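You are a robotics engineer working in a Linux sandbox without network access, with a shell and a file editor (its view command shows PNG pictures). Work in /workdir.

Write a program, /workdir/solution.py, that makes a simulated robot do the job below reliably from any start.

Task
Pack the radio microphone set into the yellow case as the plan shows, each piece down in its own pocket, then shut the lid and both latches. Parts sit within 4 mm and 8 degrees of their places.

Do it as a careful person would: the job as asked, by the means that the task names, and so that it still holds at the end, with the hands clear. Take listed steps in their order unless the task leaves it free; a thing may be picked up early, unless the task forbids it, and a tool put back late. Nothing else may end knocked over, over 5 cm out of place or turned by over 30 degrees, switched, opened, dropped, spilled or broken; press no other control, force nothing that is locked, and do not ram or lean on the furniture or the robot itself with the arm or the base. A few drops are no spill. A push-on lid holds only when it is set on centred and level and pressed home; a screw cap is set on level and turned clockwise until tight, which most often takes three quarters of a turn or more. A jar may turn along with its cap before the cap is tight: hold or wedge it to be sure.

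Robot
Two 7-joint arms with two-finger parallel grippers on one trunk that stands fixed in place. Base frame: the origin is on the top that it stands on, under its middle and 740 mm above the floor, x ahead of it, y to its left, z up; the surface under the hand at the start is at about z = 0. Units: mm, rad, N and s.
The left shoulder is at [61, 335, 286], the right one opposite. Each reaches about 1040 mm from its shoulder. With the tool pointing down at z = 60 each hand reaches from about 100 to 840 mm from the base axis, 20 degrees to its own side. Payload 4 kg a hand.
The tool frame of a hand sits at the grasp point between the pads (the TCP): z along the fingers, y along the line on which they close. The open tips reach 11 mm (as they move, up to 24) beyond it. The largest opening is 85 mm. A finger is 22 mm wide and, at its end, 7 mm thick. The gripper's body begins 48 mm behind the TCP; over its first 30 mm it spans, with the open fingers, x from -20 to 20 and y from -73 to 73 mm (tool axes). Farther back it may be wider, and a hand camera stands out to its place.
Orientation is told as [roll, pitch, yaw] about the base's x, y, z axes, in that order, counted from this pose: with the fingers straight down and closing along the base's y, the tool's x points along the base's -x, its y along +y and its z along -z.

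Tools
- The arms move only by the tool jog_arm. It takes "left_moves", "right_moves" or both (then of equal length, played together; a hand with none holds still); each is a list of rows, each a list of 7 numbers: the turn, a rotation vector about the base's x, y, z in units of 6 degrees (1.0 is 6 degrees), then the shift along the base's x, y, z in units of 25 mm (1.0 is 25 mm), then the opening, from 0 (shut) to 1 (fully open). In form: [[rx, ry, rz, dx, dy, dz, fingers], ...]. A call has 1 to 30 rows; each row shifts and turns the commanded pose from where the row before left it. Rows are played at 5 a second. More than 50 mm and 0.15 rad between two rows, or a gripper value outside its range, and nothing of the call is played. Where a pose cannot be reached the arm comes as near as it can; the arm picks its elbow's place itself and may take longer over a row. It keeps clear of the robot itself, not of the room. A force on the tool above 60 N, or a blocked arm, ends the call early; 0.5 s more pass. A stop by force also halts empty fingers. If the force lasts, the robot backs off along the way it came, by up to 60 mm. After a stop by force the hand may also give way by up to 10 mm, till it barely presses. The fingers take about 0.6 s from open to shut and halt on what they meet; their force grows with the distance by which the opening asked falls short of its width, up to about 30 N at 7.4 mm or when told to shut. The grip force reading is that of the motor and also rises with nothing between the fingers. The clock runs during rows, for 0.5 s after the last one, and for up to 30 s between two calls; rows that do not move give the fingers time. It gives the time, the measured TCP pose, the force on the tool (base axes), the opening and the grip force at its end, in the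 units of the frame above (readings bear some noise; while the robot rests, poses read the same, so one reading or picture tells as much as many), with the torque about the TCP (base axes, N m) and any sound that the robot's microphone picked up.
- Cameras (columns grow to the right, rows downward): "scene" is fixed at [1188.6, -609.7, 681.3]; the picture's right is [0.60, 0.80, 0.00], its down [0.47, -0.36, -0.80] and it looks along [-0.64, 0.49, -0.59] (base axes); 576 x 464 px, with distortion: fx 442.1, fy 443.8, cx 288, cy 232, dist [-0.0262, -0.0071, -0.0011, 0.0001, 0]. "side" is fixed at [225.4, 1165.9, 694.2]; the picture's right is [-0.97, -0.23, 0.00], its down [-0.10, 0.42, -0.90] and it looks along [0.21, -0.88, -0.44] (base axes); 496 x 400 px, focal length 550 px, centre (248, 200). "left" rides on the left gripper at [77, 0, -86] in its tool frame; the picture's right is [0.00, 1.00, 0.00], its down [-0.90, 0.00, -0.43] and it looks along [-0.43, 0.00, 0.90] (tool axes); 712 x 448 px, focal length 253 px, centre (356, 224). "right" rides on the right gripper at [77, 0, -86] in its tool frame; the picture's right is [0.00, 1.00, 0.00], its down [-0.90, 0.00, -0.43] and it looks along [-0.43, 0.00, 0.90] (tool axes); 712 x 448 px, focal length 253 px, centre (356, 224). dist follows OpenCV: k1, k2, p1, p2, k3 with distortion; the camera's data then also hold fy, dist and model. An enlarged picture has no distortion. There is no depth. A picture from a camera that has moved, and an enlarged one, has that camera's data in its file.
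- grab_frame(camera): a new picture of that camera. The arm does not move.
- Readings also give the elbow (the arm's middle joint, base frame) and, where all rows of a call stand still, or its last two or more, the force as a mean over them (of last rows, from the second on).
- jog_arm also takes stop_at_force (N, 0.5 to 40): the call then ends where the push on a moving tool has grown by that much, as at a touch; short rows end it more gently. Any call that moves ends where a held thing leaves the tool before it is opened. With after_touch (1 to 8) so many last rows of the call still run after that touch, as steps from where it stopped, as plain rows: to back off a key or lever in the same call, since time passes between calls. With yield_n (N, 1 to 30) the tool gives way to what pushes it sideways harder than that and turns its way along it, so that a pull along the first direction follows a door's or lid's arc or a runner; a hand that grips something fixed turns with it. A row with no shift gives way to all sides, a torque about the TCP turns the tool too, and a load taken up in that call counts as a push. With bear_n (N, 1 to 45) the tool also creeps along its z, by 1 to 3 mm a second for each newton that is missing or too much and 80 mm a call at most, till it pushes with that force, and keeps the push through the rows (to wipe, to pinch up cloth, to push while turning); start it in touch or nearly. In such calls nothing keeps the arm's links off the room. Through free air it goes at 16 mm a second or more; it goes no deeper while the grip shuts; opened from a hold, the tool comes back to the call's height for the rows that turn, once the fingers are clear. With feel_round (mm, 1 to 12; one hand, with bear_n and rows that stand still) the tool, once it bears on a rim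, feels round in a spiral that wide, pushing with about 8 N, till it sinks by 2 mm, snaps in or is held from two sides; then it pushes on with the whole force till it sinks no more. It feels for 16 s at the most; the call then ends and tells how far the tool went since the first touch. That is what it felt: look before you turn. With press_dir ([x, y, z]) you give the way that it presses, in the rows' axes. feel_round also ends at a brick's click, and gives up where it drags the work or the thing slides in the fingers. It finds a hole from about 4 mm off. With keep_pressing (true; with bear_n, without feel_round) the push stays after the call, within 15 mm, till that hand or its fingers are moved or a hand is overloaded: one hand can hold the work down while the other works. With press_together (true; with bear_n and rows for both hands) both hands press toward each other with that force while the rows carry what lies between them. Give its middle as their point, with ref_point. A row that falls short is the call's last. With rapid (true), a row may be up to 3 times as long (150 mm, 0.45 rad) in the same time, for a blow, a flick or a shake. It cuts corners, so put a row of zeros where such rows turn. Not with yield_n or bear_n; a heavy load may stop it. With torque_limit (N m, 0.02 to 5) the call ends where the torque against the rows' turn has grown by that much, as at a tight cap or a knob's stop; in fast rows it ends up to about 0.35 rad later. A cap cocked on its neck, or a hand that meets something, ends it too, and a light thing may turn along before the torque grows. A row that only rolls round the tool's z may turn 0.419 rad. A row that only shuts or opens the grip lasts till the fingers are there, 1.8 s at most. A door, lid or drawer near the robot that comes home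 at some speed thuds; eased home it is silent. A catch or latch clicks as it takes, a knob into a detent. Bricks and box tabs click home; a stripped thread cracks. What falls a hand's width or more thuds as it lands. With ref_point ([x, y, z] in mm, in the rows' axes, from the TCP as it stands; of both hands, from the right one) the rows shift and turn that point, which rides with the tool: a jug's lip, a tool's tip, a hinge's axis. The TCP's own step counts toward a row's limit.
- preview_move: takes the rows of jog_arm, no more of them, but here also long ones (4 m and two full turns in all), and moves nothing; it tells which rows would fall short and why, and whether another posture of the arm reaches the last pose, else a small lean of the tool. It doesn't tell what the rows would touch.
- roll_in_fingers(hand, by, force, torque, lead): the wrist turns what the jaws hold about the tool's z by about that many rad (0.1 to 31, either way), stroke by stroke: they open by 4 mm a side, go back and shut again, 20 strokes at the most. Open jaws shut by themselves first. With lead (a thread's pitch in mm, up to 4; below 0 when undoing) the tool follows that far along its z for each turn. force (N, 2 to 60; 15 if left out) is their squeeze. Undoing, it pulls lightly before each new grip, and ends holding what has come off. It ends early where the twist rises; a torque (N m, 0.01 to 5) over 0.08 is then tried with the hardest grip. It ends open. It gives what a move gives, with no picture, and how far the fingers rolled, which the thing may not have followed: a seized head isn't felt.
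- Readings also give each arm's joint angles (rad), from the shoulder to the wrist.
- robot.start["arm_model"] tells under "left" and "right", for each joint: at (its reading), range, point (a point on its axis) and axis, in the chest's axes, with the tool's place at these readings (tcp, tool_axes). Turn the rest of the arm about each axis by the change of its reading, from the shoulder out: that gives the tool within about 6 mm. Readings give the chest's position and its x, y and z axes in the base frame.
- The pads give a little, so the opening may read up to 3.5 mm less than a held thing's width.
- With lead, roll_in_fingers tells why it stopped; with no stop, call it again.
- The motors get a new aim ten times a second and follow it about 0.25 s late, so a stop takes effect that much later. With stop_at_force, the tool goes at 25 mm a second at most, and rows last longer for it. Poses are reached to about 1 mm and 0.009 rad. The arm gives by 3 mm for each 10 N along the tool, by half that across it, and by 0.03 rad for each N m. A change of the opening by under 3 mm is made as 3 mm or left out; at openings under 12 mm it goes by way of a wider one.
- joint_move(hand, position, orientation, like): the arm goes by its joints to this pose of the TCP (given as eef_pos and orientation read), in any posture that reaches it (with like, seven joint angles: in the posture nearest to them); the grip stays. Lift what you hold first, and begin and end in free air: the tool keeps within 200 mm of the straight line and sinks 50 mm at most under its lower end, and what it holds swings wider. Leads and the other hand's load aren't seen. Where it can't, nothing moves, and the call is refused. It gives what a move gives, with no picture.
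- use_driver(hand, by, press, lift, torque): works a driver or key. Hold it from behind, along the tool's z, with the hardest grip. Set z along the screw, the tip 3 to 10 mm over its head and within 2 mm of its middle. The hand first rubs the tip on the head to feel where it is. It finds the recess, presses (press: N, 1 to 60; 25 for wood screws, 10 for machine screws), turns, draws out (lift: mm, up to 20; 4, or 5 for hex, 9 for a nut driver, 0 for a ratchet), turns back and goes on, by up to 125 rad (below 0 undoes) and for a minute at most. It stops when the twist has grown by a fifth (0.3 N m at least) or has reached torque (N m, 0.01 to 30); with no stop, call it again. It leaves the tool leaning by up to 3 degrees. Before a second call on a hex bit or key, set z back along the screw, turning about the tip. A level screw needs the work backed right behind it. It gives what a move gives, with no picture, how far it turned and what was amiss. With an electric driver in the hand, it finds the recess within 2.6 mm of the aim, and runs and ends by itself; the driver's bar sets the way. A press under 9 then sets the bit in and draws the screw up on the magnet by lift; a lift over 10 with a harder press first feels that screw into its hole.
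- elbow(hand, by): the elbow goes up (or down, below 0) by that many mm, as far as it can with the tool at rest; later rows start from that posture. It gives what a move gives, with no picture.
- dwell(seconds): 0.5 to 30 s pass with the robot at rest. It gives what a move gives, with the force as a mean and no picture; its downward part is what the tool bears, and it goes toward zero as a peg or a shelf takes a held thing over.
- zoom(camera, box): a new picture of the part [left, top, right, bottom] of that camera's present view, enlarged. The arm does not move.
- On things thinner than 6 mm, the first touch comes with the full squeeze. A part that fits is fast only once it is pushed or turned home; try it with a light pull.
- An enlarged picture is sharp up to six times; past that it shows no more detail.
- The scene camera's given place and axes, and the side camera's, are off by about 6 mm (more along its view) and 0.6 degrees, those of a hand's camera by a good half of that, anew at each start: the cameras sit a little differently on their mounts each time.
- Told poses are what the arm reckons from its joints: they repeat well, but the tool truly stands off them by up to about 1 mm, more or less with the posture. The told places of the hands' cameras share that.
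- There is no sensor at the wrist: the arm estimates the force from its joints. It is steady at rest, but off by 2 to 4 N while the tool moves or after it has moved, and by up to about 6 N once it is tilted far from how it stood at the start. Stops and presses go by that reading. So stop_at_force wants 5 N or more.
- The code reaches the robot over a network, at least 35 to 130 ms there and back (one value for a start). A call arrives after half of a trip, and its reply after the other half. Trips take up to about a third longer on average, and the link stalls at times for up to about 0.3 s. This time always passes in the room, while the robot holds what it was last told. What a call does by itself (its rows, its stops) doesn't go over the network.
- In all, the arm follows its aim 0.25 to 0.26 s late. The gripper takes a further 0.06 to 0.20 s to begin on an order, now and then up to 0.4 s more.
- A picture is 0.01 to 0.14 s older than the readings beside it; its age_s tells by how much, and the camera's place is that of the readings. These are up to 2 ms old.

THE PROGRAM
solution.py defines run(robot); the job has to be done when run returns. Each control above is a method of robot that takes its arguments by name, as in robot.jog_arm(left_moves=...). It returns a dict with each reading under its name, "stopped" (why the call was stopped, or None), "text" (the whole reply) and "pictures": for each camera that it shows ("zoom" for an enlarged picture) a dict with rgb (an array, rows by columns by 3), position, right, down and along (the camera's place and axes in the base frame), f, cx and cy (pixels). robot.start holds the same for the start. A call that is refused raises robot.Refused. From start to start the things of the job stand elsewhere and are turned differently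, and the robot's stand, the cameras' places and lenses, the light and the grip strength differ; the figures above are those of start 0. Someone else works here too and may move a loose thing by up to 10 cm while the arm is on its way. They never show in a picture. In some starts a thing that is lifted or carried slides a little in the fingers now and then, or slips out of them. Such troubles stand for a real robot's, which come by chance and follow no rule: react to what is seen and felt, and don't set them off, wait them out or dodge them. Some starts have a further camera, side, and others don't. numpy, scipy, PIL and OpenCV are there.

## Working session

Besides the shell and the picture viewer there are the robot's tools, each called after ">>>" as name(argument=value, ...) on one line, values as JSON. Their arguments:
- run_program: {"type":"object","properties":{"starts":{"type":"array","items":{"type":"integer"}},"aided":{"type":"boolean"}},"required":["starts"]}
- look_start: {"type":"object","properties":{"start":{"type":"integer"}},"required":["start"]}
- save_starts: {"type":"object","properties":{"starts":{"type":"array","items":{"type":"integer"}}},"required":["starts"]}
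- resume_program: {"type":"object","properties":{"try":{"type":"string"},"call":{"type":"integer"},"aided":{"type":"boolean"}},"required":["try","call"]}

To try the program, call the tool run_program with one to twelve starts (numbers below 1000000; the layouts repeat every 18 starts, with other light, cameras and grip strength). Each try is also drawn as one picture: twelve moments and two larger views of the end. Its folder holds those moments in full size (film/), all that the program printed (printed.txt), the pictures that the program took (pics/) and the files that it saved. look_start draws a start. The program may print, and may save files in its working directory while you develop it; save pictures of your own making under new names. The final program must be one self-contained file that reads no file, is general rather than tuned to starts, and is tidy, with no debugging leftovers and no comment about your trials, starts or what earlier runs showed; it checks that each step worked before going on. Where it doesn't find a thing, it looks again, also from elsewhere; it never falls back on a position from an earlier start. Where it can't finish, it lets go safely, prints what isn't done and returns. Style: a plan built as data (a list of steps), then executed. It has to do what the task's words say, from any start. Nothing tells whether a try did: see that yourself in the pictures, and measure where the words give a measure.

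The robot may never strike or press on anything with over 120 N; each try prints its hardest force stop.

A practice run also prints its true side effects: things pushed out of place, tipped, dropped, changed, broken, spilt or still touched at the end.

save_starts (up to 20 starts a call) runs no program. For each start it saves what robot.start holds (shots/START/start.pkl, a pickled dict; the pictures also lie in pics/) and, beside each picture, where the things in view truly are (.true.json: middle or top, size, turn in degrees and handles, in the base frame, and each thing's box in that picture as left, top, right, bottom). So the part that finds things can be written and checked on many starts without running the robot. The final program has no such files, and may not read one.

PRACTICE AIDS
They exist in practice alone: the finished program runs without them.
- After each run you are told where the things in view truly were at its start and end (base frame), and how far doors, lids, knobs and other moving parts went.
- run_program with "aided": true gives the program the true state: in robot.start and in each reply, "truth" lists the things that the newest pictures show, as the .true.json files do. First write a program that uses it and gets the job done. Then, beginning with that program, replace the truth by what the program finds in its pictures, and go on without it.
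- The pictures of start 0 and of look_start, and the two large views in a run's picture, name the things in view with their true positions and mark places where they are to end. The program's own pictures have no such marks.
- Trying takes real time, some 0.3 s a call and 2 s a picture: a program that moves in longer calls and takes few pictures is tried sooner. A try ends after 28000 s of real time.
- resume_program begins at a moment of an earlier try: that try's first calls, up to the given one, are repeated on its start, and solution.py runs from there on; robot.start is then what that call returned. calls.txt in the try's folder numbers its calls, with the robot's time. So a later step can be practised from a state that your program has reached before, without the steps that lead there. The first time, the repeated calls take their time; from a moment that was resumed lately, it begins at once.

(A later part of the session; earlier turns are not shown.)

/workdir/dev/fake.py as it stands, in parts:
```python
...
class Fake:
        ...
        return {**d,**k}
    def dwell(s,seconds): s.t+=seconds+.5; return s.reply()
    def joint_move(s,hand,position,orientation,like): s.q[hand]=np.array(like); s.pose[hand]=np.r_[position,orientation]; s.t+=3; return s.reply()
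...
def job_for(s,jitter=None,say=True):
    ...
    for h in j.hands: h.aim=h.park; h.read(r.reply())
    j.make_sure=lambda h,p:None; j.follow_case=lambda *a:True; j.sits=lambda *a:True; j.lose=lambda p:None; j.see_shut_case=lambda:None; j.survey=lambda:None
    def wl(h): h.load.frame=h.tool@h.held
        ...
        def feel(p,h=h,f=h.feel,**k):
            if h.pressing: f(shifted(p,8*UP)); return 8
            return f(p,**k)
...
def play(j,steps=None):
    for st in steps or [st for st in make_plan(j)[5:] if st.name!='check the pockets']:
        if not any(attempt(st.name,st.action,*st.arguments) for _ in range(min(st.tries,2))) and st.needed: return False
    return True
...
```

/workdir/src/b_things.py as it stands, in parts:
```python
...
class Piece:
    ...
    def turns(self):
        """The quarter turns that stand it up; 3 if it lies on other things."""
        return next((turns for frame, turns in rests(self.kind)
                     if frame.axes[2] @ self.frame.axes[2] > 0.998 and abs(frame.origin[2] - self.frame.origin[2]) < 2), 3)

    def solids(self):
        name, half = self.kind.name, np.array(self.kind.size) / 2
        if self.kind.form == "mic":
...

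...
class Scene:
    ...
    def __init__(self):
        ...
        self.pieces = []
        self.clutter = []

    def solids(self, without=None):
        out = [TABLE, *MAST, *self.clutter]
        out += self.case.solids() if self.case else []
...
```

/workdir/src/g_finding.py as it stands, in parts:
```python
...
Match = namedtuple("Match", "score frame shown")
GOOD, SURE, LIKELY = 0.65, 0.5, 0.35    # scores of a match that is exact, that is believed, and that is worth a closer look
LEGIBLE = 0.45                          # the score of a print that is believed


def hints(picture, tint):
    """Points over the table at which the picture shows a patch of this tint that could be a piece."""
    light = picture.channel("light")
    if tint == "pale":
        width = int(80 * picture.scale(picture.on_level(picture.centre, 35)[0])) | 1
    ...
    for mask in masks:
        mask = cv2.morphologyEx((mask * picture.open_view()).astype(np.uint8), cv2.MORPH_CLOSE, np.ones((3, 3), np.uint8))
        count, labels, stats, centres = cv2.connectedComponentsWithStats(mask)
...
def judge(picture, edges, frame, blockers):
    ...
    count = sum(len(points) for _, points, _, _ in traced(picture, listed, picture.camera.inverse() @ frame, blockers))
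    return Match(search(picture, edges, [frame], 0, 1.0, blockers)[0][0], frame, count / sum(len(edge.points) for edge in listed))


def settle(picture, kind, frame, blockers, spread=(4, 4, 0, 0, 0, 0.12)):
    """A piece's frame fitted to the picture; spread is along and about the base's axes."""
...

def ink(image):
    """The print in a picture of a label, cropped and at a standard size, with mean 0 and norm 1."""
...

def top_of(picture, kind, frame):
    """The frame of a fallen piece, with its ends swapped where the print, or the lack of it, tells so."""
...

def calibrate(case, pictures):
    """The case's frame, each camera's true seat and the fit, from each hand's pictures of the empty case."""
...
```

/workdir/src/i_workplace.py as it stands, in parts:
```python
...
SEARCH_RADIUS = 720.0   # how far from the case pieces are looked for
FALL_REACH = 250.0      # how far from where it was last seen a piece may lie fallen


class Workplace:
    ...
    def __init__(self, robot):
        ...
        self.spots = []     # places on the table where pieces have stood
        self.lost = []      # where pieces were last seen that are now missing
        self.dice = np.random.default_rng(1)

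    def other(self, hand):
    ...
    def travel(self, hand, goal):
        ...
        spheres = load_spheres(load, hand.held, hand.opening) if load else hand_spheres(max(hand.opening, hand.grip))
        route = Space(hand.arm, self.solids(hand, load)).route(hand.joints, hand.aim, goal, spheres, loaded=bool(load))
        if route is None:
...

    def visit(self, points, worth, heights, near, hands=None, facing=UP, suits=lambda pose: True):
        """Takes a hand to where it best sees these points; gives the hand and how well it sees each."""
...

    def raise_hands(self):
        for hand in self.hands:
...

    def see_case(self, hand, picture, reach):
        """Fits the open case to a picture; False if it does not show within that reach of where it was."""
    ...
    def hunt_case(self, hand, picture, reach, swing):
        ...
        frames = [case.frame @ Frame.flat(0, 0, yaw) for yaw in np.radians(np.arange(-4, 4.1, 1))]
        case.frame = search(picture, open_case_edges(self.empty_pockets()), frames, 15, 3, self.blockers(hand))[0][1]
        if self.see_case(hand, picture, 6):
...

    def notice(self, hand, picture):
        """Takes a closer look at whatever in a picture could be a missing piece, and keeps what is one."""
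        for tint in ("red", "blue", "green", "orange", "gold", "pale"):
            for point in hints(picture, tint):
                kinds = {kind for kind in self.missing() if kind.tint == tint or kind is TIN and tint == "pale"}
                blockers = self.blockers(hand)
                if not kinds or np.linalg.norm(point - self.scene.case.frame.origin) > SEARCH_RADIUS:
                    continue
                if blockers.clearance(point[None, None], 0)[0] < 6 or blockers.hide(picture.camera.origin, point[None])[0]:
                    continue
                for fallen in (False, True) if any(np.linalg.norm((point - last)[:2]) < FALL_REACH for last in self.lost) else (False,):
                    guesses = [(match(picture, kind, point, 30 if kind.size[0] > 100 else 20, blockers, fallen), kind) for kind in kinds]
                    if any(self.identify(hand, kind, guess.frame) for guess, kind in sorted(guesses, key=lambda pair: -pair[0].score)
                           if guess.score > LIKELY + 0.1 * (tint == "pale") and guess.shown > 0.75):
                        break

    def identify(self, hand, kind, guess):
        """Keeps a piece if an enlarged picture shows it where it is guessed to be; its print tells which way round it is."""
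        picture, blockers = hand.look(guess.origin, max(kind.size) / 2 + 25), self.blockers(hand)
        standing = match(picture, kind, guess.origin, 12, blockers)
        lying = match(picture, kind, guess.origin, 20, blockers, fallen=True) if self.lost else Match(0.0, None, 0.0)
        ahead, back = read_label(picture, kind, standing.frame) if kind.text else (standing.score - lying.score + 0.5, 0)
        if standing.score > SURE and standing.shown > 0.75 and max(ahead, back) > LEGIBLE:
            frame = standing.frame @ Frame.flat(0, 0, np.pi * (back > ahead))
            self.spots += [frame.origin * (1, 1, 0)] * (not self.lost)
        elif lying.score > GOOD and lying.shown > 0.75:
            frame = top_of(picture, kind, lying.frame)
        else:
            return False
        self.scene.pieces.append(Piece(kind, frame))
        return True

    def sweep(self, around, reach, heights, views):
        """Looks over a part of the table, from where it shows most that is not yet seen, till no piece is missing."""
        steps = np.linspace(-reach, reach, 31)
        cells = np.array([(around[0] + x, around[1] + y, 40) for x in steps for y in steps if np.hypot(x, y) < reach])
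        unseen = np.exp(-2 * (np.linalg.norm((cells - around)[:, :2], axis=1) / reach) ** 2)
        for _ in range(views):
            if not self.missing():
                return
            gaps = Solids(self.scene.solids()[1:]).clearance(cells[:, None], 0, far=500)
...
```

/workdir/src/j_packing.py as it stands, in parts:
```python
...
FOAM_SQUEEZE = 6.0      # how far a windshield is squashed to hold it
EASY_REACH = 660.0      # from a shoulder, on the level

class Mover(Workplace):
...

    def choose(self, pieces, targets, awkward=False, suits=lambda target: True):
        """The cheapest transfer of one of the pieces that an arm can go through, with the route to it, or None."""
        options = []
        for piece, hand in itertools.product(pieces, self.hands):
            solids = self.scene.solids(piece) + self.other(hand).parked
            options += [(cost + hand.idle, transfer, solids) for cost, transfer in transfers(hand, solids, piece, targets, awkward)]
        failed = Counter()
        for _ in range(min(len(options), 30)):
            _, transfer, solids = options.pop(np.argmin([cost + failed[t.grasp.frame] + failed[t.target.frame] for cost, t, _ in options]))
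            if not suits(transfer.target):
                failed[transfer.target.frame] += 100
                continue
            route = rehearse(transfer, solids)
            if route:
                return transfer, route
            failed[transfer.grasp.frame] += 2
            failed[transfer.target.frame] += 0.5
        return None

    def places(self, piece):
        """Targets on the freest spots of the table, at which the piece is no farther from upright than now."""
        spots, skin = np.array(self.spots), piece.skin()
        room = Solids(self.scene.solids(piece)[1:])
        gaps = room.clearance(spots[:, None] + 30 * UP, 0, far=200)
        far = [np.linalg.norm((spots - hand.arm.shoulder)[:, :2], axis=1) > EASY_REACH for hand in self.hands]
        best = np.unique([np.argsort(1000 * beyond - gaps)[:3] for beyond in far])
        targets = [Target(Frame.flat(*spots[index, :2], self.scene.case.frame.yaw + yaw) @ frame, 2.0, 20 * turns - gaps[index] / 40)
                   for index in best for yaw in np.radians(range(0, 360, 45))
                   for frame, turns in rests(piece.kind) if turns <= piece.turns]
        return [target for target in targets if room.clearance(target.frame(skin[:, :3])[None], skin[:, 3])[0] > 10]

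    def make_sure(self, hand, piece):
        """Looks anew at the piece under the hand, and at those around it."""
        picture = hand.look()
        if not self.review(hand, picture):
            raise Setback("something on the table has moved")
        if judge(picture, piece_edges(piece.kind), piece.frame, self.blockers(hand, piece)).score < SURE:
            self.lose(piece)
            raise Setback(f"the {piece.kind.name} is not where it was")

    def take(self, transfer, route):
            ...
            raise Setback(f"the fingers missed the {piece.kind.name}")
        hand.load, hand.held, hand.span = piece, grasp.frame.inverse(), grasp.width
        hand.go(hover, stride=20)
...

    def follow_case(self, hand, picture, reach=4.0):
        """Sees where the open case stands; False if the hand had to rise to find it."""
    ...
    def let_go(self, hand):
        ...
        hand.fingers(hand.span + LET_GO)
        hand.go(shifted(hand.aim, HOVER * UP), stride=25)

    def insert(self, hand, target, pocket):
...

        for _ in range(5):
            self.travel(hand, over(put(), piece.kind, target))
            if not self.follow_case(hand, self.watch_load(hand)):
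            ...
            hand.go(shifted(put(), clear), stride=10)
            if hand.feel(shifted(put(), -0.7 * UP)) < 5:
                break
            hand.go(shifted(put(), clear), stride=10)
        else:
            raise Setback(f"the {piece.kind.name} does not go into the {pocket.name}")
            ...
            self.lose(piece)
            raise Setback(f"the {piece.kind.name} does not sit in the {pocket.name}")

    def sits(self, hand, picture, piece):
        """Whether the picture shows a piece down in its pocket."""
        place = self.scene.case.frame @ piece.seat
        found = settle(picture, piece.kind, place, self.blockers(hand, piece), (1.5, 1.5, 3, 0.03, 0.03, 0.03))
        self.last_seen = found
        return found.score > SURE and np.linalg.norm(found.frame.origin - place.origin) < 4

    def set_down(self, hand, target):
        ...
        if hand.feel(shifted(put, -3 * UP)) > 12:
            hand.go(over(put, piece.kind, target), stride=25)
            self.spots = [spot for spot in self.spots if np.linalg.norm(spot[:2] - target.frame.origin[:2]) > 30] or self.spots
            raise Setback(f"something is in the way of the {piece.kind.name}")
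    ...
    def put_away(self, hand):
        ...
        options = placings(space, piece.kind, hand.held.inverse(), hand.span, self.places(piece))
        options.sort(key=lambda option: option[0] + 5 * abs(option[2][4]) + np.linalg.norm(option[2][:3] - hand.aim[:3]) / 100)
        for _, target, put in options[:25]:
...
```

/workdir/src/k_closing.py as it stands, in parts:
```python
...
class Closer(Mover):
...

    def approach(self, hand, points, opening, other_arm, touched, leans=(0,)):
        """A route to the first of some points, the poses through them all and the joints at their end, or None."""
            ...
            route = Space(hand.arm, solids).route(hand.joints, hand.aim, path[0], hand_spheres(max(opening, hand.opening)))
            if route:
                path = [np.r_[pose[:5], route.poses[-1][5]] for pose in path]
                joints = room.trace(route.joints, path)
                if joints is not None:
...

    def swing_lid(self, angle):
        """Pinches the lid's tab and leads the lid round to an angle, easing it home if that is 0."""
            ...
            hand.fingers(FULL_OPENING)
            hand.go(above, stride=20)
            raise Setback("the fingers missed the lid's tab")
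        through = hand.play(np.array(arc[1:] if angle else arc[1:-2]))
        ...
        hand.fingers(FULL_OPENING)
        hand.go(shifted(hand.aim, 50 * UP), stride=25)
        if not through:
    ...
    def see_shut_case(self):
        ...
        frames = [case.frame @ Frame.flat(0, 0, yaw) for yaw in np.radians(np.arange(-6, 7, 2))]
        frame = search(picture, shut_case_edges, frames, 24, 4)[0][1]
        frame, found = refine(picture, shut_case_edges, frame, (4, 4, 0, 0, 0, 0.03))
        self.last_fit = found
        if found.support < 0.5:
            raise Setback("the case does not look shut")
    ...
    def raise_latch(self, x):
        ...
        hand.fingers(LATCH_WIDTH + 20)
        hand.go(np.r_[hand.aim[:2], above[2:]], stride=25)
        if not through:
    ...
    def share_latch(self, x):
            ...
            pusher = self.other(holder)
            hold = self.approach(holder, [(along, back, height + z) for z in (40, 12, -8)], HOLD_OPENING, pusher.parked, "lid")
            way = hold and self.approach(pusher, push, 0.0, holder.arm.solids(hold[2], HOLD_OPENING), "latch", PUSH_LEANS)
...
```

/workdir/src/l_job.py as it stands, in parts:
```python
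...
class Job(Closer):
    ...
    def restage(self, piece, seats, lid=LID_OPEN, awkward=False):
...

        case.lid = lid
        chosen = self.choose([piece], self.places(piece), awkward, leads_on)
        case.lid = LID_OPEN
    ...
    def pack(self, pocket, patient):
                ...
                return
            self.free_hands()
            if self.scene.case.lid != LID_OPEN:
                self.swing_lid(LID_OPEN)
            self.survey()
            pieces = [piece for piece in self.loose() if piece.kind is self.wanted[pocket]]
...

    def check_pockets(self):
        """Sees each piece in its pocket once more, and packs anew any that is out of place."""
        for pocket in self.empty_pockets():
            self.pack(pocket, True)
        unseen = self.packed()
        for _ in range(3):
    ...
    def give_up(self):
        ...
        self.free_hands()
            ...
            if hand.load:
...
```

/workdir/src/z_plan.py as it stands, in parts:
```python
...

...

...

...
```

```bash
cd /workdir && cp -r src /workdir/out/src_before_refactor && cat > dev/edit1.py <<'E'
from sub import *
# ---- things
cut('src/b_things.py','        return next((turns for frame, turns in rests(self.kind)','    def solids(self):',
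'''        lean, height = np.arccos(np.clip(self.frame.axes[2, 2], -1, 1)), self.frame.origin[2]
        return next((turns for frame, turns in rests(self.kind)
                     if abs(np.arccos(frame.axes[2, 2]) - lean) < 0.1 and abs(frame.origin[2] - height) < 4), 3)

''')
sub('src/b_things.py',("        self.clutter = []\n",""),("[TABLE, *MAST, *self.clutter]","[TABLE, *MAST]"),
("""    def solids(self):
        base, lid = self.frame,""","""    def holds(self, points):
        \"\"\"Which points lie over the tray.\"\"\"
        return (np.abs(self.frame.local(points)[..., :2]) < (165, 125)).all(-1)

    def solids(self):
        base, lid = self.frame,"""))
# ---- finding
sub('src/g_finding.py',
("""GOOD, SURE, LIKELY = 0.65, 0.5, 0.35    # scores of a match that is exact, that is believed, and that is worth a closer look
LEGIBLE = 0.45                          # the score of a print that is believed""",
"""SURE, LIKELY, FAINT = 0.5, 0.35, 0.3    # scores of a match: believed, worth a closer look, and enough where it is expected
LEGIBLE = 0.45                          # the score of a print that is believed"""),
('''def hints(picture, tint):
    """Points over the table at which the picture shows a patch of this tint that could be a piece."""
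    light = picture.channel("light")
''','''def hints(picture, tint, known=()):
    """Points over the table at which the picture shows a patch of this tint that could be a piece, outside known solids."""
    light, view = picture.channel("light"), picture.open_view().copy()
    for solid in known:
        corners = picture.camera.local(solid.frame(lattice(*np.outer(solid.half + 2, (-1, 1)))))
        if corners[:, 2].min() > 10:
            cv2.fillConvexPoly(view, cv2.convexHull(picture.pixels(corners).astype(np.int32)), 0)
'''),
("(mask * picture.open_view()).astype","(mask * view).astype"),
("Match(search(picture, edges, [frame], 0, 1.0, blockers)[0][0]","Match(search([picture], edges, [frame], 0, 1.0, blockers)[0][0]"))
cut('src/g_finding.py','def settle(','def ink(','''def settle(pictures, kind, frame, blockers, spread=(4, 4, 0, 0, 0, 0.12)):
    """A piece's frame fitted to pictures; spread is along and about the base's axes."""
    edges = piece_edges(kind)

    def moved(change):
        return Frame(frame.origin + change[:3], spin(change[3:]) @ frame.axes)

    def sight(picture):
        camera = picture.camera.inverse()
        return Sight(picture, edges, lambda change: camera @ moved(change), blockers)

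    found = moved(fit([sight(picture) for picture in pictures], np.maximum(spread, 1e-6)).change)
    scores, _, shown = zip(*(judge(picture, edges, found, blockers) for picture in pictures))
    return Match(np.mean(scores), found, np.mean(shown))


def standing(kind, point, yaw):
    return Frame.flat(*point[:2], yaw) @ rests(kind)[0][0]


def match(picture, kind, near, reach, blockers):
    """The best match for a piece of this kind that stands on the table near a point."""
    span = 360 if kind.form == "mic" else 180 if kind.text else 1
    frames = [standing(kind, near, yaw) for yaw in np.radians(np.arange(0, span, min(12.0, 800 / kind.size[0])))]
    found = search([picture], piece_edges(kind), frames, reach, max(3.0, reach / 6, 2 / picture.scale(near)), blockers)
    return max((settle([picture], kind, frame, blockers) for _, frame in found[:4]), key=lambda option: option.score)


def match_fallen(pictures, kind, near, known):
    """The best match, in pictures from several sides, for a piece that lies near a point in whatever way."""
    edges, blockers, skin = piece_edges(kind), Solids(known), Piece(kind, Frame()).skin()
    firm = Solids([solid for solid in known if solid.name != "foam"])
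    dice = np.random.default_rng(0)

    def possible(frame, overlap):
        return firm.clearance(frame(skin[:, :3])[None], skin[:, 3])[0] > -overlap

    attitudes = [turn(yaw=yaw) @ rest.axes for rest, _ in rests(kind) for yaw in np.radians(range(0, 360, 12))]
    attitudes += list(Rotation.random(300 if kind.form == "round" else 900, 0).as_matrix())
    frames = [Frame(near, axes) for axes in attitudes]
    for step, reach in ((7, 28), (4, 12), (2.5, 5)):
        found = [frame for _, frame in search(pictures, edges, frames, reach, step, blockers, reach) if possible(frame, 2 * step + 4)]
        frames = [Frame(frame.origin, spin(dice.normal(0, size * step, 3)) @ frame.axes) for frame in found[:30] for size in np.linspace(0, 0.025, 8)]
    options = [settle(pictures, kind, frame, blockers, (3, 3, 3, 0.08, 0.08, 0.08)) for frame in found[:10]]
    return max((option for option in options if possible(option.frame, 6)), key=lambda option: option.score, default=Match(0.0, None, 0.0))


''')
cut('src/g_finding.py','def top_of(','def calibrate(','''def oriented(pictures, kind, frame):
    """Of the frames that give a piece the same outline, the one that its print, or the lack of it, tells."""
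    def legibility(option):
        facing = [picture for picture in pictures if unit(option.local(picture.camera.origin))[2] > 0.35]
        return max((read_label(picture, kind, option)[0] for picture in facing), default=LEGIBLE)

    if kind.form == "mic":
        return Frame(frame.origin, turn(pitch=-np.arcsin(frame.axes[2, 0]), yaw=frame.yaw))
    if not kind.text:
        return frame
    twins = lattice([0], range(0, 360, 6)) if kind.form == "round" else lattice([0, 180], [0, 180])
    return max((frame @ Frame(axes=turn(roll, 0, yaw)) for roll, yaw in np.radians(twins)), key=legibility)


def see_held(picture, kind, gripped):
    """How a piece lies in the fingers, as a match in the tool's frame; it may have slid or swung from where it was gripped."""
    edges, camera, tool = piece_edges(kind), picture.camera.inverse(), picture.tool
    down = unit(-tool.axes[2] * (1, 0, 1))
    axes = np.c_[np.cross((0, 1, 0), down), (0, 1, 0), down]
    squash = min(picture.opening / kind.size[1], 1) if kind is WINDSHIELD else 1

    def fitted(slide, swing):
        def moved(change):
            return nudge(np.r_[axes @ (change[:3] + slide * UP), change[3:6] + (0, swing, 0)]) @ gripped

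        def seen(change):
            return tool @ Frame(axes=np.diag([1, squash + change[6], 1])) @ moved(change)

        sight = Sight(picture, edges, lambda change: camera @ seen(change), None)
        change = fit([sight], (1.3, 0.8, 2.5, 0.008, 0.015, 0.008, 0.06)).change
        found = judge(picture, edges, seen(change), None)._replace(frame=moved(change))
        return found.score - 0.012 * np.linalg.norm(found.frame.origin - gripped.origin) - 0.1 * bool(swing), found

    options = [fitted(slide, 0) for slide in range(0, 21, 5)]
    if kind is not WINDSHIELD and max(found.score for _, found in options) < SURE:
        options += [fitted(slide, swing) for slide in (0, 6, 12) for swing in np.radians(range(-30, 31, 4))]
    return max(options, key=lambda option: option[0])[1]


''')
# ---- workplace
cut('src/i_workplace.py','        route = Space(hand.arm, self.solids(hand, load)).route(','    def visit(','''        route = Space(hand.arm, self.solids(hand, load)).route(hand.joints, hand.aim, goal, spheres, bool(load), approved=hand.can)
        if route is None:
            raise Setback(f"the {hand.side} hand has no clear way")
        hand.go(*route.poses, stride=34.0 if load else ROW_SHIFT)

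    def swing_out(self, hand):
        """Raises a hand above everything, and brings its arm by the joints to where it parks."""
        reach = hand.aim[:2] - hand.arm.shoulder[:2]
        high = np.r_[hand.arm.shoulder[:2] + reach * min(1, 440 / np.linalg.norm(reach)), SAFE_HEIGHT + 50, hand.aim[3:]]
        for goal in (np.r_[hand.aim[:2], max(hand.aim[2], SAFE_HEIGHT - 20), hand.aim[3:]], high):
            hand.play(eased(hand.aim, goal, ROW_SHIFT))
            hand.aim = hand.pose
        if hand.pose[2] < SAFE_HEIGHT - 30 or not hand.jump(shifted(hand.park, 60 * UP)):
            raise Setback(f"the {hand.side} arm cannot take up its working posture")
        hand.go(np.r_[hand.park[:5], hand.aim[5]])

    def raise_hands(self):
        for hand in self.hands:
            if not hand.idle:
                self.swing_out(hand)

    def park(self, hand):
        """Takes a hand out of the way, and its arm back into the posture with the elbow on top."""
        if not hand.idle and not attempt("park a hand", self.travel, hand, hand.park):
            hand.feel(shifted(hand.aim, -100 * hand.tool.axes[:, 2]))
            hand.aim = hand.pose
            if not attempt("park a hand", self.travel, hand, hand.park):
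                self.swing_out(hand)
        if np.abs(hand.joints - hand.arm.posture(hand.park)).max() > 0.4:
            hand.jump(hand.park)

    def withdraw(self):
        for hand in self.hands:
            self.park(hand)

    def cleared(self, hand, poses):
        """Parks the other hand; whether this one can then go through some poses."""
        self.park(self.other(hand))
        return hand.can(poses)

''')
sub('src/i_workplace.py',("""            if route:
                self.park(self.other(hand))
""","""            if route and self.cleared(hand, route.poses):
"""),
("        self.last_fit = found\n",""),
("search(picture, open_case_edges(","search([picture], open_case_edges("),
("""        self.lost = []      # where pieces were last seen that are now missing
""","""        self.lost = []      # where pieces were last seen that are now missing
        self.unrest = 0     # the setbacks since a piece last went in; they vary the choice of grasp and place
"""))
s=open('/workdir/src/i_workplace.py').read(); i=s.rindex('    def raise_hands(self):'); j=s.index('    def see_case(')
open('/workdir/src/i_workplace.py','w').write(s[:i]+s[j:])
cut('src/i_workplace.py','    def notice(self',None,'''    def notice(self, hand, picture):
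        """Takes a closer look at whatever in a picture could be a missing piece that stands on the table."""
        for tint in ("red", "blue", "green", "orange", "gold", "pale"):
            for point in hints(picture, tint):
                kinds = {kind for kind in self.missing() if kind.tint == tint or kind is TIN and tint == "pale"}
                blockers = self.blockers(hand)
                if np.linalg.norm(point - self.scene.case.frame.origin) > SEARCH_RADIUS:
                    continue
                if blockers.clearance(point[None, None], 0)[0] < 6 or blockers.hide(picture.camera.origin, point[None])[0]:
                    continue
                guesses = [(match(picture, kind, point, 30 if kind.size[0] > 100 else 20, blockers), kind)
                           for kind in kinds if kind.text or not self.lost]
                for guess, kind in sorted(guesses, key=lambda pair: -pair[0].score):
                    if guess.score > LIKELY + 0.1 * (tint == "pale") and guess.shown > 0.75 and self.identify(hand, kind, guess.frame):
                        break

    def identify(self, hand, kind, guess):
        """Keeps a piece if an enlarged picture shows it where it is guessed to be; its print tells which way round it is."""
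        picture = hand.look(guess.origin, max(kind.size) / 2 + 25)
        found = match(picture, kind, guess.origin, 12, self.blockers(hand))
        ahead, back = read_label(picture, kind, found.frame) if kind.text else (1, 0)
        if found.score < SURE or found.shown < 0.75 or max(ahead, back) < LEGIBLE:
            return False
        self.scene.pieces.append(Piece(kind, found.frame @ Frame.flat(0, 0, np.pi * (back > ahead))))
        self.spots += [found.frame.origin * (1, 1, 0)] * (not self.lost)
        return True

    def notice_fallen(self, picture, inspected):
        """Inspects the patches in a picture that could be a lost piece, the nearest to where one was last seen first."""
        def distance(point):
            return min(np.linalg.norm((point - last)[:2]) for last in self.lost)

        for kind in set(self.missing()):
            alike = [solid for piece in self.scene.pieces if kind.tint in ("pale", piece.kind.tint) for solid in piece.solids()]
            if kind is TIN:
                alike += [solid for solid in self.scene.case.solids() if solid.name != "foam"]
            points = hints(picture, kind.tint, alike + board_solids(self.scene.board))
            for point in sorted(points, key=distance)[:3]:
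                high = picture.on_level(picture.project(point), FALLEN_IN_CASE)[0]
                point = high if self.scene.case.holds(high) else picture.on_level(picture.project(point), 30)[0]
                if kind not in self.missing() or distance(point) > (FALL_REACH if kind.form == "box" else SEARCH_RADIUS):
                    continue
                if all(other is not kind or np.linalg.norm(point - place) > 20 for other, place in inspected):
                    inspected.append((kind, point))
                    self.inspect(kind, point)

    def look_round(self, point, radius):
        """Enlarged pictures of a ball from up to three sides."""
        pictures = []
        for bearing in self.scene.case.frame.yaw + np.radians([-90, 0, 180, 90]):
            facing = turn(yaw=bearing) @ unit(np.array([0.7, 0, 1]))
            try:
                hand, _ = self.visit(point[None], np.ones(1), (190, 260), 260, facing=facing,
                                     suits=lambda pose: unit(self.hands[0].eye(pose).origin - point) @ facing > 0.92)
            except Setback:
                continue
            pictures.append(hand.look(point, radius))
            if len(pictures) == 3:
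                break
        return pictures

    def inspect(self, kind, point):
        """Keeps a piece that lies near a point in whatever way; one that has fallen into its pocket counts as packed."""
        pictures = self.look_round(point, max(kind.size) / 2 + 45)
        if len(pictures) < 2:
            return
        found = match_fallen(pictures, kind, point, self.scene.solids())
        if found.score < SURE:
            return
        piece = Piece(kind, oriented(pictures, kind, found.frame))
        if not piece.turns:
            piece.frame = standing(kind, piece.frame.origin, piece.frame.yaw)
        local, axis = self.scene.case.frame.inverse() @ piece.frame, 0 if kind.form == "mic" else 2
        for pocket in self.empty_pockets():
            off = seat(pocket).inverse() @ local
            if self.wanted[pocket] is kind and np.linalg.norm(off.origin) < 3.5 and off.axes[axis, axis] > 0.995:
                piece.pocket, piece.seat = pocket, Frame(seat(pocket).origin, local.axes)
        self.scene.pieces.append(piece)

    def sweep(self, around, reach, heights, views):
        """Looks over a part of the table, from where it shows most that is not yet seen, till no piece is missing."""
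        steps = np.linspace(-reach, reach, 31)
        cells = np.array([(around[0] + x, around[1] + y, 40) for x in steps for y in steps if np.hypot(x, y) < reach])
        cells[self.scene.case.holds(cells) & bool(self.lost), 2] = CARRY_BOTTOM
        unseen, inspected = np.exp(-2 * (np.linalg.norm((cells - around)[:, :2], axis=1) / reach) ** 2), []
        for _ in range(views):
            if not self.missing():
                return
            gaps = Solids(self.scene.solids()[1:]).clearance(cells[:, None], 0, far=500)
            hand, shares = self.visit(cells, unseen * (gaps > 15) * np.exp(-(gaps / 200) ** 2) + 1e-9, heights, heights[1] + 30)
            picture = hand.look()
            self.notice(hand, picture)
            if self.lost:
                self.notice_fallen(picture, inspected)
            unseen = unseen * (1 - 0.9 * shares)

    def survey(self):
        """Looks for the missing pieces: first where they were last seen, then all over the table."""
        for last in self.lost[::-1]:
            self.sweep(last, FALL_REACH, (200, 300), 3)
        self.sweep(self.scene.case.frame.origin, SEARCH_RADIUS, (230, SAFE_HEIGHT), 8)
        if self.missing():
            raise Setback("not found: " + ", ".join(kind.name for kind in self.missing()))
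        self.lost = []

    def track(self, hand, picture, piece):
        """Follows a loose piece in a picture; gives how far it has moved, or None if it does not show near where it was."""
        blockers = self.blockers(hand, piece)
        start = search([picture], piece_edges(piece.kind), [piece.frame], 9, 3, blockers)[0][1]
        found = settle([picture], piece.kind, start, blockers)
        moved = np.linalg.norm(found.frame.origin - piece.frame.origin)
        if found.score < (FAINT if moved < 3 else SURE):
            return None
        piece.frame = found.frame
        return moved

    def review(self, hand, wanted):
        """Looks anew at the wanted piece under a hand, and at the loose ones around it."""
        picture, changed = hand.look(), []
        for piece in self.loose():
            shown = judge(picture, piece_edges(piece.kind), piece.frame, self.blockers(hand, piece)).shown
            if piece is wanted or shown > 0.55 and np.linalg.norm(piece.frame.origin - picture.camera.origin) < 330:
                moved = self.track(hand, picture, piece)
                if moved is None and (piece is wanted or shown > 0.8):
                    self.lose(piece)
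                if piece not in self.scene.pieces or moved and moved > 8:
                    changed.append(piece.kind.name)
        if changed:
            raise Setback("not where it was: " + ", ".join(changed))
''')
sub('src/i_workplace.py',("FALL_REACH = 250.0      # how far from where it was last seen a piece may lie fallen\n","FALL_REACH = 250.0      # how far from where it was last seen a piece may lie fallen\nFALLEN_IN_CASE = 75.0   # about the height of a piece's middle that lies on the foam or on other pieces\n"))
# ---- packing
cut('src/j_packing.py','    def choose(','    def follow_case(','''    def choose(self, pieces, targets, awkward=False, suits=lambda target: True):
        """The cheapest transfer of one of the pieces that an arm can go through, with the poses that lead to it, or None."""
        options = []
        for piece, hand in itertools.product(pieces, self.hands):
            solids = self.scene.solids(piece) + self.other(hand).parked
            options += [(cost + hand.idle, transfer, solids) for cost, transfer in transfers(hand, solids, piece, targets, awkward)]
        extra = Counter({transfer.grasp.frame: self.dice.uniform(0, 2 * self.unrest) for _, transfer, _ in options})
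        for _ in range(min(len(options), 40)):
            _, transfer, solids = options.pop(np.argmin([cost + extra[t.grasp.frame] + extra[t.target.frame] for cost, t, _ in options]))
            if not suits(transfer.target):
                extra[transfer.target.frame] += 100
                continue
            ways = rehearse(transfer, solids)
            if ways and self.cleared(transfer.hand, ways[0] + ways[1]):
                return transfer, ways[0]
            extra[transfer.grasp.frame] += 2
            extra[transfer.target.frame] += 0.5
        return None

    def places(self, piece):
        """Targets on the handiest spots of the table, at which the piece is no farther from upright than now."""
        spots, skin, case = np.array(self.spots), piece.skin(), self.scene.case.frame
        room = Solids(self.scene.solids(piece)[1:])
        gaps = room.clearance(spots[:, None] + 30 * UP, 0, far=200)
        reaches = np.array([np.linalg.norm((spots - hand.arm.shoulder)[:, :2], axis=1) for hand in self.hands])
        merits = gaps - 200 * (case.local(spots)[:, 1] > 100) - 200 * (reaches.min(0) < 200)
        best = np.unique([np.argsort(1000 * (reach > EASY_REACH) - merits)[:3] for reach in reaches])
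        targets = [Target(Frame.flat(*spots[index, :2], case.yaw + yaw) @ frame, 2.0, 20 * turns - merits[index] / 40)
                   for index in best for yaw in np.radians(range(0, 360, 45))
                   for frame, turns in rests(piece.kind) if turns <= piece.turns]
        return [target for target in targets if room.clearance(target.frame(skin[:, :3])[None], skin[:, 3])[0] > 10]

    def take(self, transfer, way_in):
        """Goes over the piece, grips it and lifts it."""
        hand, piece, grasp = transfer[:3]
        hand.grip = transfer.opening
        hand.go(*way_in)
        self.review(hand, piece)
        pose = hand.near(taking(piece, grasp))
        hover = shifted(pose, HOVER * transfer.rise)
        hand.go(shifted(pose, 45 * transfer.rise))
        if hand.feel(pose) > 4:
            hand.back_off(hover)
            raise Setback(f"the fingers touched something at the {piece.kind.name}")
        soft = piece.kind is WINDSHIELD
        hand.fingers(grasp.width - FOAM_SQUEEZE if soft else 0)
        if not (soft or -4 < hand.opening - grasp.width < 2.5):
            hand.fingers(transfer.opening)
            hand.back_off(hover)
            self.lose(piece)
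            raise Setback(f"the fingers missed the {piece.kind.name}")
        hand.load, hand.grasp, hand.held = piece, grasp, grasp.frame.inverse()
        hand.go(hover, stride=20)

    def watch_load(self, hand):
        """Sees how the piece lies in the fingers, and feels for it where that is in doubt; gives the picture."""
        picture, piece, gripped = hand.look(), hand.load, hand.grasp.frame.inverse()
        found = see_held(picture, piece.kind, gripped)
        width, grip = hand.opening, hand.grip
        if grip and (found.score < SURE or np.linalg.norm(found.frame.origin - gripped.origin) > 8):
            hand.fingers(0)
            width = hand.opening
            hand.fingers(grip)
        if found.score > LIKELY:
            hand.held = found.frame
        piece.frame = hand.tool @ hand.held
        if width < EMPTY:
            hand.load = None
            self.lose(piece)
            raise Setback(f"the {piece.kind.name} has slipped out of the fingers")
        return picture

''')
sub('src/j_packing.py',
("EASY_REACH = 660.0 ","EMPTY = 8.0             # shut fingers that stand closer than this hold nothing\nSUNK = 11.0             # a piece that stops closer than this over its seat is past the pocket's rim\nEASY_REACH = 660.0 "),
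("hand.span","hand.grasp.width"),
("""            if hand.feel(shifted(put(), -0.7 * UP)) < 5:
                break
            hand.go(shifted(put(), clear), stride=10)
""","""            home = put()
            if hand.feel(shifted(home, -0.7 * UP)) > SUNK:
                self.watch_load(hand)
                hand.bear(10.0, feel_round=3.0)
            if hand.pose[2] - home[2] < SUNK:
                break
            hand.back_off(shifted(home, clear))
"""),
("        for _ in range(5):\n            self.travel","        for _ in range(4):\n            self.travel"),
("""            raise Setback(f"the {piece.kind.name} does not sit in the {pocket.name}")
""","""            raise Setback(f"the {piece.kind.name} does not sit in the {pocket.name}")
        self.unrest = 0
"""),
("settle(picture, piece.kind, place","settle([picture], piece.kind, place"),
("        self.last_seen = found\n",""),
("        hand.go(shifted(hand.aim, HOVER * UP), stride=25)","        hand.back_off(shifted(hand.aim, HOVER * UP))"),
("            hand.go(over(put, piece.kind, target), stride=25)\n            self.spots","            hand.back_off(over(put, piece.kind, target))\n            self.watch_load(hand)\n            self.spots"))
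cut('src/j_packing.py','        options.sort(key=lambda option: option[0] + 5',None,'''        options.sort(key=lambda option: option[0] + 5 * abs(option[2][4]) + self.dice.uniform(0, 2 * self.unrest)
                     + np.linalg.norm(option[2][:3] - hand.aim[:3]) / 100)
        spheres = load_spheres(piece, hand.held, hand.grasp.width)
        for _, target, put in options[:25]:
            route = space.route(hand.joints, hand.aim, over(put, piece.kind, target), spheres, loaded=True)
            if route and hand.can([*route.poses, np.r_[put[:3], route.poses[-1][3:]]]):
                return self.set_down(hand, target)
        raise Setback(f"there is no place for the {piece.kind.name}")

    def free_hands(self):
        """Has the hands set down what they hold."""
        for hand in self.hands:
            for _ in range(3):
                if hand.load:
                    attempt(f"free the {hand.side} hand", self.put_away, hand)
            if hand.load:
                raise Setback(f"the {hand.load.kind.name} cannot be set down")

    def recover(self):
        """Frees the hands after a setback, and takes them up and out of the way."""
        self.unrest += 1
        self.free_hands()
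        for hand in self.hands:
            if hand.aim[2] < 200:
                attempt("raise a hand", self.travel, hand, np.r_[hand.aim[:2], 200, hand.aim[3:]])
        self.withdraw()
''')
# ---- closing
cut('src/k_closing.py','    def approach(','    def swing_lid(','''    def approaches(self, hand, points, opening, other_arm, touched, leans=(0,)):
        """Each way for a hand through some points: the poses that lead to the first, those at them all, and the joints at the end."""
        solids = self.scene.solids() + other_arm
        room = Space(hand.arm, [solid for solid in solids if solid.name != touched])
        for lean, side in itertools.product(leans, (1, -1)):
            path = np.array(self.over_case(points, side, lean))
            if Space(hand.arm, other_arm).gaps(path, hand_spheres(opening)).min() < 15 or room.arm_gaps(path)[0].min() < LINK_GAP:
                continue
            route = Space(hand.arm, solids).route(hand.joints, hand.aim, path[0], hand_spheres(max(opening, hand.opening)))
            if route:
                path[:, 5] = route.poses[-1][5]
                joints = room.trace(route.joints, path)
                if joints is not None and self.cleared(hand, [*route.poses, *path[1::len(path) // 6 + 1], path[-1]]):
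                    yield route.poses, path, joints

    def reach(self, points, opening, touched):
        """Takes whichever hand can follow some points to the first of them; gives the hand and its poses."""
        for hand in sorted(self.hands, key=lambda hand: hand.idle):
            for way_in, path, _ in self.approaches(hand, points, opening, self.other(hand).parked, touched):
                hand.grip = opening
                hand.go(*way_in)
                return hand, path
        raise Setback(f"no hand gets to the {touched}")

''')
sub('src/k_closing.py',("search(picture, shut","search([picture], shut"),("        self.last_fit = found\n",""),
("            hand.go(above, stride=20)\n","            hand.back_off(above)\n"),
("        hand.go(shifted(hand.aim, 50 * UP), stride=25)","        hand.back_off(shifted(hand.aim, 50 * UP))"),
("        hand.go(np.r_[hand.aim[:2], above[2:]], stride=25)","        hand.back_off(np.r_[hand.aim[:2], above[2:]])"))
cut('src/k_closing.py','            hold = self.approach(',None,'''            press = [(along, back, height + z) for z in (40, 12, -8)]
            for hold in self.approaches(holder, press, HOLD_OPENING, pusher.parked, "lid"):
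                for way in self.approaches(pusher, push, 0.0, holder.arm.solids(hold[2], HOLD_OPENING), "latch", PUSH_LEANS):
                    return holder, hold, pusher, way
        raise Setback("the hands do not both get to the case")

    def push_home(self, pusher, touch):
        """Pushes a latch in small steps till it clicks; False if the force grows too much first."""
        unloaded, inward = pusher.force, self.scene.case.frame.axes[:, 1]
        pusher.play(eased(pusher.aim, touch, 8))
        for _ in range(16):
            if "click" in pusher.heard or (unloaded - pusher.force) @ inward > MOST_PUSH:
                break
            pusher.play(np.linspace(pusher.aim, shifted(pusher.aim, 3 * inward), 3)[1:])
        return "click" in pusher.heard

    def press_latch(self, x):
        """One hand bears on the lid so that the case stays put; the other presses a raised latch till it clicks."""
        self.withdraw()
        holder, (holder_in, (clear, low, deep), _), pusher, (pusher_in, (above, back, touch, _), _) = self.share_latch(x)
        holder.grip, pusher.grip = HOLD_OPENING, 0.0
        holder.go(*holder_in)
        holder.go(low, stride=15)
        pusher.go(*pusher_in)
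        pusher.go(back, stride=25)
        clicked = False
        if 2 < holder.feel(deep) < 14:
            holder.bear(HOLD_DOWN, keep_pressing=True)
            clicked = self.push_home(pusher, touch)
        pusher.back_off(back)
        holder.back_off(clear)
        pusher.go(above, stride=25)
        self.park(pusher)
        if not clicked:
            self.see_shut_case()
            raise Setback("the latch did not click")
        self.scene.case.latches[x] = 0.0
''')
# ---- job
cut('src/l_job.py','        case.lid = lid\n','    def check_pockets(','''        if lid != LID_OPEN:
            self.withdraw()
            case.lid = lid
            helps = self.choose([piece], self.places(piece), awkward, leads_on)
            case.lid = LID_OPEN
            if not helps:
                return False
            self.swing_lid(lid)
            self.withdraw()
        chosen = self.choose([piece], self.places(piece), awkward, leads_on)
        if chosen:
            self.take(*chosen)
            self.set_down(chosen[0].hand, chosen[0].target)
        elif lid != LID_OPEN:
            self.swing_lid(LID_OPEN)
        return bool(chosen)

    def make_room(self, piece):
        """Takes out a packed piece that keeps the fingers from a fallen one; False if there is none that a hand can take."""
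        skin = piece.frame(piece.skin()[:, :3])[None]
        gaps = {other: Solids(other.solids()).clearance(skin, 3.0)[0] for other in self.packed()}
        for other in sorted((other for other in gaps if gaps[other] < 35), key=lambda other: gaps[other] + 40 * (other.kind.form == "mic")):
            pocket, other.pocket = other.pocket, None
            if self.restage(other, seats(self.scene.case.frame, pocket)):
                return True
            other.pocket = pocket
        return False

    def get_ready(self):
        """Sees to it that the hands are free, the arms in a good posture, the lid wide open and all pieces known."""
        self.free_hands()
        for hand in self.hands:
            if abs(hand.joints[2]) > 0.9:
                self.park(hand)
        if self.scene.case.lid != LID_OPEN:
            self.swing_lid(LID_OPEN)
        self.survey()

    def pack(self, pocket, patient):
        """Fills a pocket; unless patient, it leaves it for later where the piece cannot go straight in."""
        for _ in range(8):
            self.get_ready()
            if pocket not in self.empty_pockets():
                return
            pieces = [piece for piece in self.loose() if piece.kind is self.wanted[pocket]]
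            worst = max(pieces, key=lambda piece: piece.turns)
            either_way = seats(self.scene.case.frame, pocket)
            as_planned = [target for target in either_way if not target.cost]
            if worst.turns and (self.restage(worst, as_planned) or self.make_room(worst)):
                continue
            upright = [piece for piece in pieces if not piece.turns]
            if self.pack_directly(upright, pocket, as_planned) or not patient:
                return
            if not (not worst.turns and self.restage(worst, as_planned)
                    or self.pack_directly(upright, pocket, either_way)
                    or any(self.restage(worst, either_way, lid, awkward) for awkward in (False, True) for lid in LID_RESTS)):
                break
        raise Setback(f"no hand has room to move the {self.wanted[pocket].name}")

''')
sub('src/l_job.py',("""            self.pack(pocket, True)
        unseen""","""            self.pack(pocket, True)
        if self.empty_pockets():
            raise Setback("a pocket is empty")
        unseen"""),
("""        self.free_hands()
        for hand in self.hands:
            if hand.load:
                hand.feel""","""        for hand in self.hands:
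            if hand.load:
                hand.feel"""))
cut('src/z_plan.py','def run(robot)',None,'''def carry_out(job, step):
    """Tries a step till it goes through, recovering after each setback; False if it never does."""
    for _ in range(step.tries):
        if attempt(step.name, step.action, *step.arguments):
            return True
        attempt("recover", job.recover)
    return False


def run(robot):
    job = Job(robot)
    plan = make_plan(job)
    for index, step in enumerate(plan):
        if not carry_out(job, step) and step.needed:
            job.give_up()
            print("Not done:", ", ".join(later.name for later in plan[index:]))
            return
    print("The set is packed, and the lid and both latches are shut.")
''')
sub('src/z_plan.py',("job.pack, (pocket, True), 4)","job.pack, (pocket, True), 6)"),('job.check_pockets)','job.check_pockets, tries=6)'),("((), 3, True)","((), 4, True)"),("(pocket, False), 4, needed","(pocket, False), needed"))
# ---- dev
sub('dev/fake.py',("    def dwell(s,seconds)","    def preview_move(s,**k): return {'text':''}\n    def dwell(s,seconds)"),
("j.make_sure=lambda h,p:None","j.review=lambda h,p:None"),
("if h.pressing: f","if h.grip==HOLD_OPENING and j.scene.case.lid==0: f"),
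("        if not any(attempt(st.name,st.action,*st.arguments) for _ in range(min(st.tries,2))) and st.needed: return False","        if not carry_out(j,st._replace(tries=2)) and st.needed: return False"))
E
cd dev && python edit1.py && cd .. && python dev/build.py && cat dev/lib.py && (python dev/fake.py "range(0,9)" > out/f0.txt 2>&1 & python dev/fake.py "range(9,18)" > out/f1.txt 2>&1; wait; cat out/f0.txt out/f1.txt | cut -c1-300)
```

```text
2331 lines
import glob,sys,pickle,json
def load(upto='zz'):
    src=''.join(open(f).read()+'\n\n' for f in sorted(glob.glob('/workdir/src/*.py')) if f.split('/')[-1]<=upto)
    open('/tmp/joined.py','w').write(src)
    g={'__name__':'sol'}; exec(compile(src,'/tmp/joined.py','exec'),g); g['G']=g; return {k:v for k,v in g.items() if k!='__name__'}
NAMES={'radio receiver':'RECEIVER','mains adapter':'ADAPTER','lapel tin':'TIN','red belt pack':'RED_PACK','blue belt pack':'BLUE_PACK','spare cell':'CELL','windshield':'WINDSHIELD','red vocal microphone':'RED_MIC','blue vocal microphone':'BLUE_MIC'}
def truth(s):
    T={}
    for f in glob.glob(f'/workdir/shots/{s%18}/pics/*.true.json'):
        for t in json.load(open(f))['things']: T[(t['name'],tuple(t['centre']))]=t
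    return list(T.values())
0 True hone:r-2 hone:l-2 ield:l0 ield:r0 pter:r0 iver:r0 cell:r0 cell:r-35 pack:r0 pack:r0 LID76  tin:l-12 (stage) LID100  tin:l12 LID0 hold r[-70.  40.] hold r[70. 40.] 674s cpu 55
1 True hone:r-14 hone:l-2 ield:r0 ield:r0 pter:r0  tin:r0 iver:r0 cell:l12 cell:r0 pack:r0 pack:r0 LID0 hold r[-70.  40.] hold r[70. 40.] 613s cpu 11
2 True hone:r-2 hone:l-2 ield:r0 ield:r0 pter:l0  tin:r0 iver:r0 cell:r0 cell:r0 pack:r0 pack:r0 LID0 hold r[-70.  40.] hold r[70. 40.] 636s cpu 13
3 True hone:r-2 hone:l-2 ield:l-12 ield:r0  tin:r0 iver:r12 cell:r0 cell:r-12 pack:r0 pack:r0 LID76 pter:l-12W (stage) LID100 pter:l0 LID0 hold r[-70.  40.] hold r[70. 40.] 674s cpu 17
4 True hone:r-25 hone:l-2 ield:l-12 ield:r0 pter:r12  tin:l0 iver:r0 cell:r0 cell:r0 pack:r0 pack:r0 LID0 hold r[-70.  40.] hold r[70. 40.] 621s cpu 13
5 True hone:r-14 hone:l-2 ield:l0 ield:l24 pter:l0  tin:l0 iver:r0 cell:r0 cell:r0 pack:r0 pack:r12 LID0 hold r[-70.  40.] hold r[70. 40.] 570s cpu 11
6 True hone:r-2 hone:l-14 ield:l0 ield:r0 pter:r12  tin:r0 iver:r0 cell:r0 cell:r0 pack:r0 pack:r0 LID0 hold r[-70.  40.] hold r[70. 40.] 591s cpu 11
park a hand: the left hand has no clear way
park a hand: the left hand has no clear way
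7 True hone:r-2 hone:r-2 ield:r0 ield:r0 pter:r-24  tin:r0 iver:r24 cell:r0W pack:r0 cell:l-24W (stage) cell:r0 LID76 pack:r-45W (stage) LID100 pack:r0 LID0 hold r[-70.  40.] hold r[70. 40.] 726s cpu 33
8 True hone:r-14 hone:l-14 ield:r0 ield:r0 pter:r0  tin:r0 iver:r0 cell:r0 cell:r0 pack:r-12 LID76 pack:r12 (stage) LID100 pack:r0 LID0 hold r[-70.  40.] hold r[70. 40.] 688s cpu 14
9 True hone:r-2 hone:l-2 ield:l0 ield:r0 pter:r-24  tin:l12 iver:r-12 cell:r12 cell:r0 pack:r-12 pack:r0 LID0 hold r[-70.  40.] hold r[70. 40.] 596s cpu 12
10 True hone:r-2 hone:l-14 ield:l0 ield:r0 pter:r0  tin:l0 iver:r0 cell:l0 cell:r0 pack:r0 pack:r-24 LID0 hold r[-70.  40.] hold r[70. 40.] 642s cpu 13
11 True hone:r-14 hone:r-2 ield:r-12 ield:r12 pter:r0  tin:r0 iver:r0 cell:r0 cell:r0 pack:l-12 pack:r0 LID0 hold r[-70.  40.] hold r[70. 40.] 590s cpu 11
12 True hone:r-14 hone:l-2 ield:l0 ield:r0 pter:r24  tin:r0 iver:r0 cell:r0 cell:r-12W pack:r0 pack:r0 LID0 hold r[-70.  40.] hold r[70. 40.] 584s cpu 12
13 True hone:r-14 hone:l-2 ield:l0 ield:l12  tin:l0 iver:r0 cell:r-12W cell:r0 pack:r0 pack:r12 pter:r-12W (stage) pter:r0 LID0 hold r[-70.  40.] hold r[70. 40.] 650s cpu 15
14 True hone:r-14 hone:l-2 ield:l12 ield:r12 pter:r0  tin:r0 iver:r-45 cell:r0 pack:r0 pack:r0 cell:l-24 (stage) cell:l-12 LID0 hold r[-70.  40.] hold r[70. 40.] 627s cpu 13
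15 True hone:r-2 hone:l-14 ield:l0 ield:r0 pter:r0  tin:r0 iver:r0 cell:r0 cell:r12 pack:r0 pack:r0 LID0 hold r[-70.  40.] hold r[70. 40.] 621s cpu 12
16 True hone:r-14 hone:l-14 ield:l0 ield:r-12 pter:r0  tin:r-12 iver:r0 cell:r0 cell:r0 pack:r0 pack:r0 LID0 hold r[-70.  40.] hold r[70. 40.] 608s cpu 12
17 True hone:r-25 hone:l-2 ield:l0 ield:r-24 pter:r0  tin:r0 iver:r0 cell:r0 cell:r0 pack:r0 pack:r-12 LID0 hold r[-70.  40.] hold r[70. 40.] 604s cpu 11
```

```bash
cd /workdir && cat > /tmp/f7.py <<'E'
import sys; sys.path.insert(0,'/workdir/dev')
from fake import *
j=job_for(7)
f=j.swing_out
t=j.travel
def tr(h,g):
    try: t(h,g)
    except Setback:
        print(j.notes[-3:],h.side,h.aim.round(2),h.joints.round(2),j.other(h).aim.round(2),np.degrees(j.scene.case.lid))
        sp=Space(h.arm,j.solids(h)); print('gaps',sp.gaps(h.aim[None],hand_spheres(max(h.opening,h.grip))),sp.arm_gaps(h.aim[None]),sp.windings(h.joints,h.aim,h.park))
        n=0
        for g2 in sp.windings(h.joints,h.aim,h.park):
          for w in sp.ways(h.aim,g2,False,150):
            if sp.free(w,hand_spheres(max(h.opening,h.grip))): n+=1; print(round(g2[5],1),sp.trace(h.joints,w) is not None, h.arm.follow(h.joints,between(w)) is not None,end=';')
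        print(n)
        raise
j.travel=tr
print(play(j))
E
python /tmp/f7.py
```

```text
['pack:r-45W', '(stage)', 'LID100'] left [ 259.   -250.52  379.99    0.      0.     -5.57] [ 1.22  0.98 -0.84  0.07  0.8   2.11  1.15] [ 259.9  -599.9   385.8     0.      0.      2.21] 100.0
gaps [38.197426] (array([-1.], dtype=float32), array([734.93590021])) [array([259.9       , 600.1       , 385.8       ,   0.        ,
         0.        ,  -2.20834512])]
-2.2 False False;-2.2 False False;-2.2 False False;-2.2 False False;-2.2 False False;-2.2 False False;-2.2 False False;-2.2 False False;-2.2 False False;-2.2 False False;-2.2 False False;-2.2 False False;-2.2 False False;-2.2 False False;-2.2 False False;-2.2 False False;-2.2 False False;-2.2 False False;-2.2 True True;-2.2 False False;-2.2 False False;-2.2 False False;-2.2 True True;-2.2 False False;-2.2 False False;-2.2 False False;-2.2 False False;-2.2 False False;-2.2 False False;-2.2 False False;-2.2 False False;-2.2 False False;-2.2 False False;-2.2 False False;-2.2 False False;-2.2 True True;-2.2 False False;-2.2 True True;-2.2 False False;-2.2 False False;-2.2 False False;-2.2 False False;-2.2 False False;-2.2 False False;-2.2 False False;-2.2 False False;-2.2 False False;-2.2 False False;-2.2 False False;-2.2 False False;-2.2 False False;-2.2 False False;-2.2 False False;-2.2 False False;-2.2 False False;-2.2 False False;-2.2 False False;-2.2 False False;-2.2 True True;-2.2 False False;-2.2 False False;-2.2 False False;-2.2 False False;-2.2 False False;-2.2 False False;-2.2 False False;-2.2 False False;-2.2 False False;-2.2 True True;-2.2 False False;-2.2 False False;-2.2 False False;-2.2 False False;-2.2 True True;-2.2 False False;-2.2 False False;-2.2 False False;-2.2 False False;-2.2 False False;-2.2 False False;-2.2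 False False;-2.2 False False;-2.2 False False;-2.2 False False;-2.2 False False;-2.2 False False;-2.2 False False;87
park a hand: the left hand has no clear way
['pack:r-45W', '(stage)', 'LID100'] left [ 259.   -250.52  479.99    0.      0.     -5.57] [ 1.02  0.64 -2.35  3.01  4.75 -0.93  8.06] [ 259.9  -599.9   385.8     0.      0.      2.21] 100.0
gaps [40.] (array([-1.], dtype=float32), array([794.33534539])) []
0
park a hand: the left hand has no clear way
True
```

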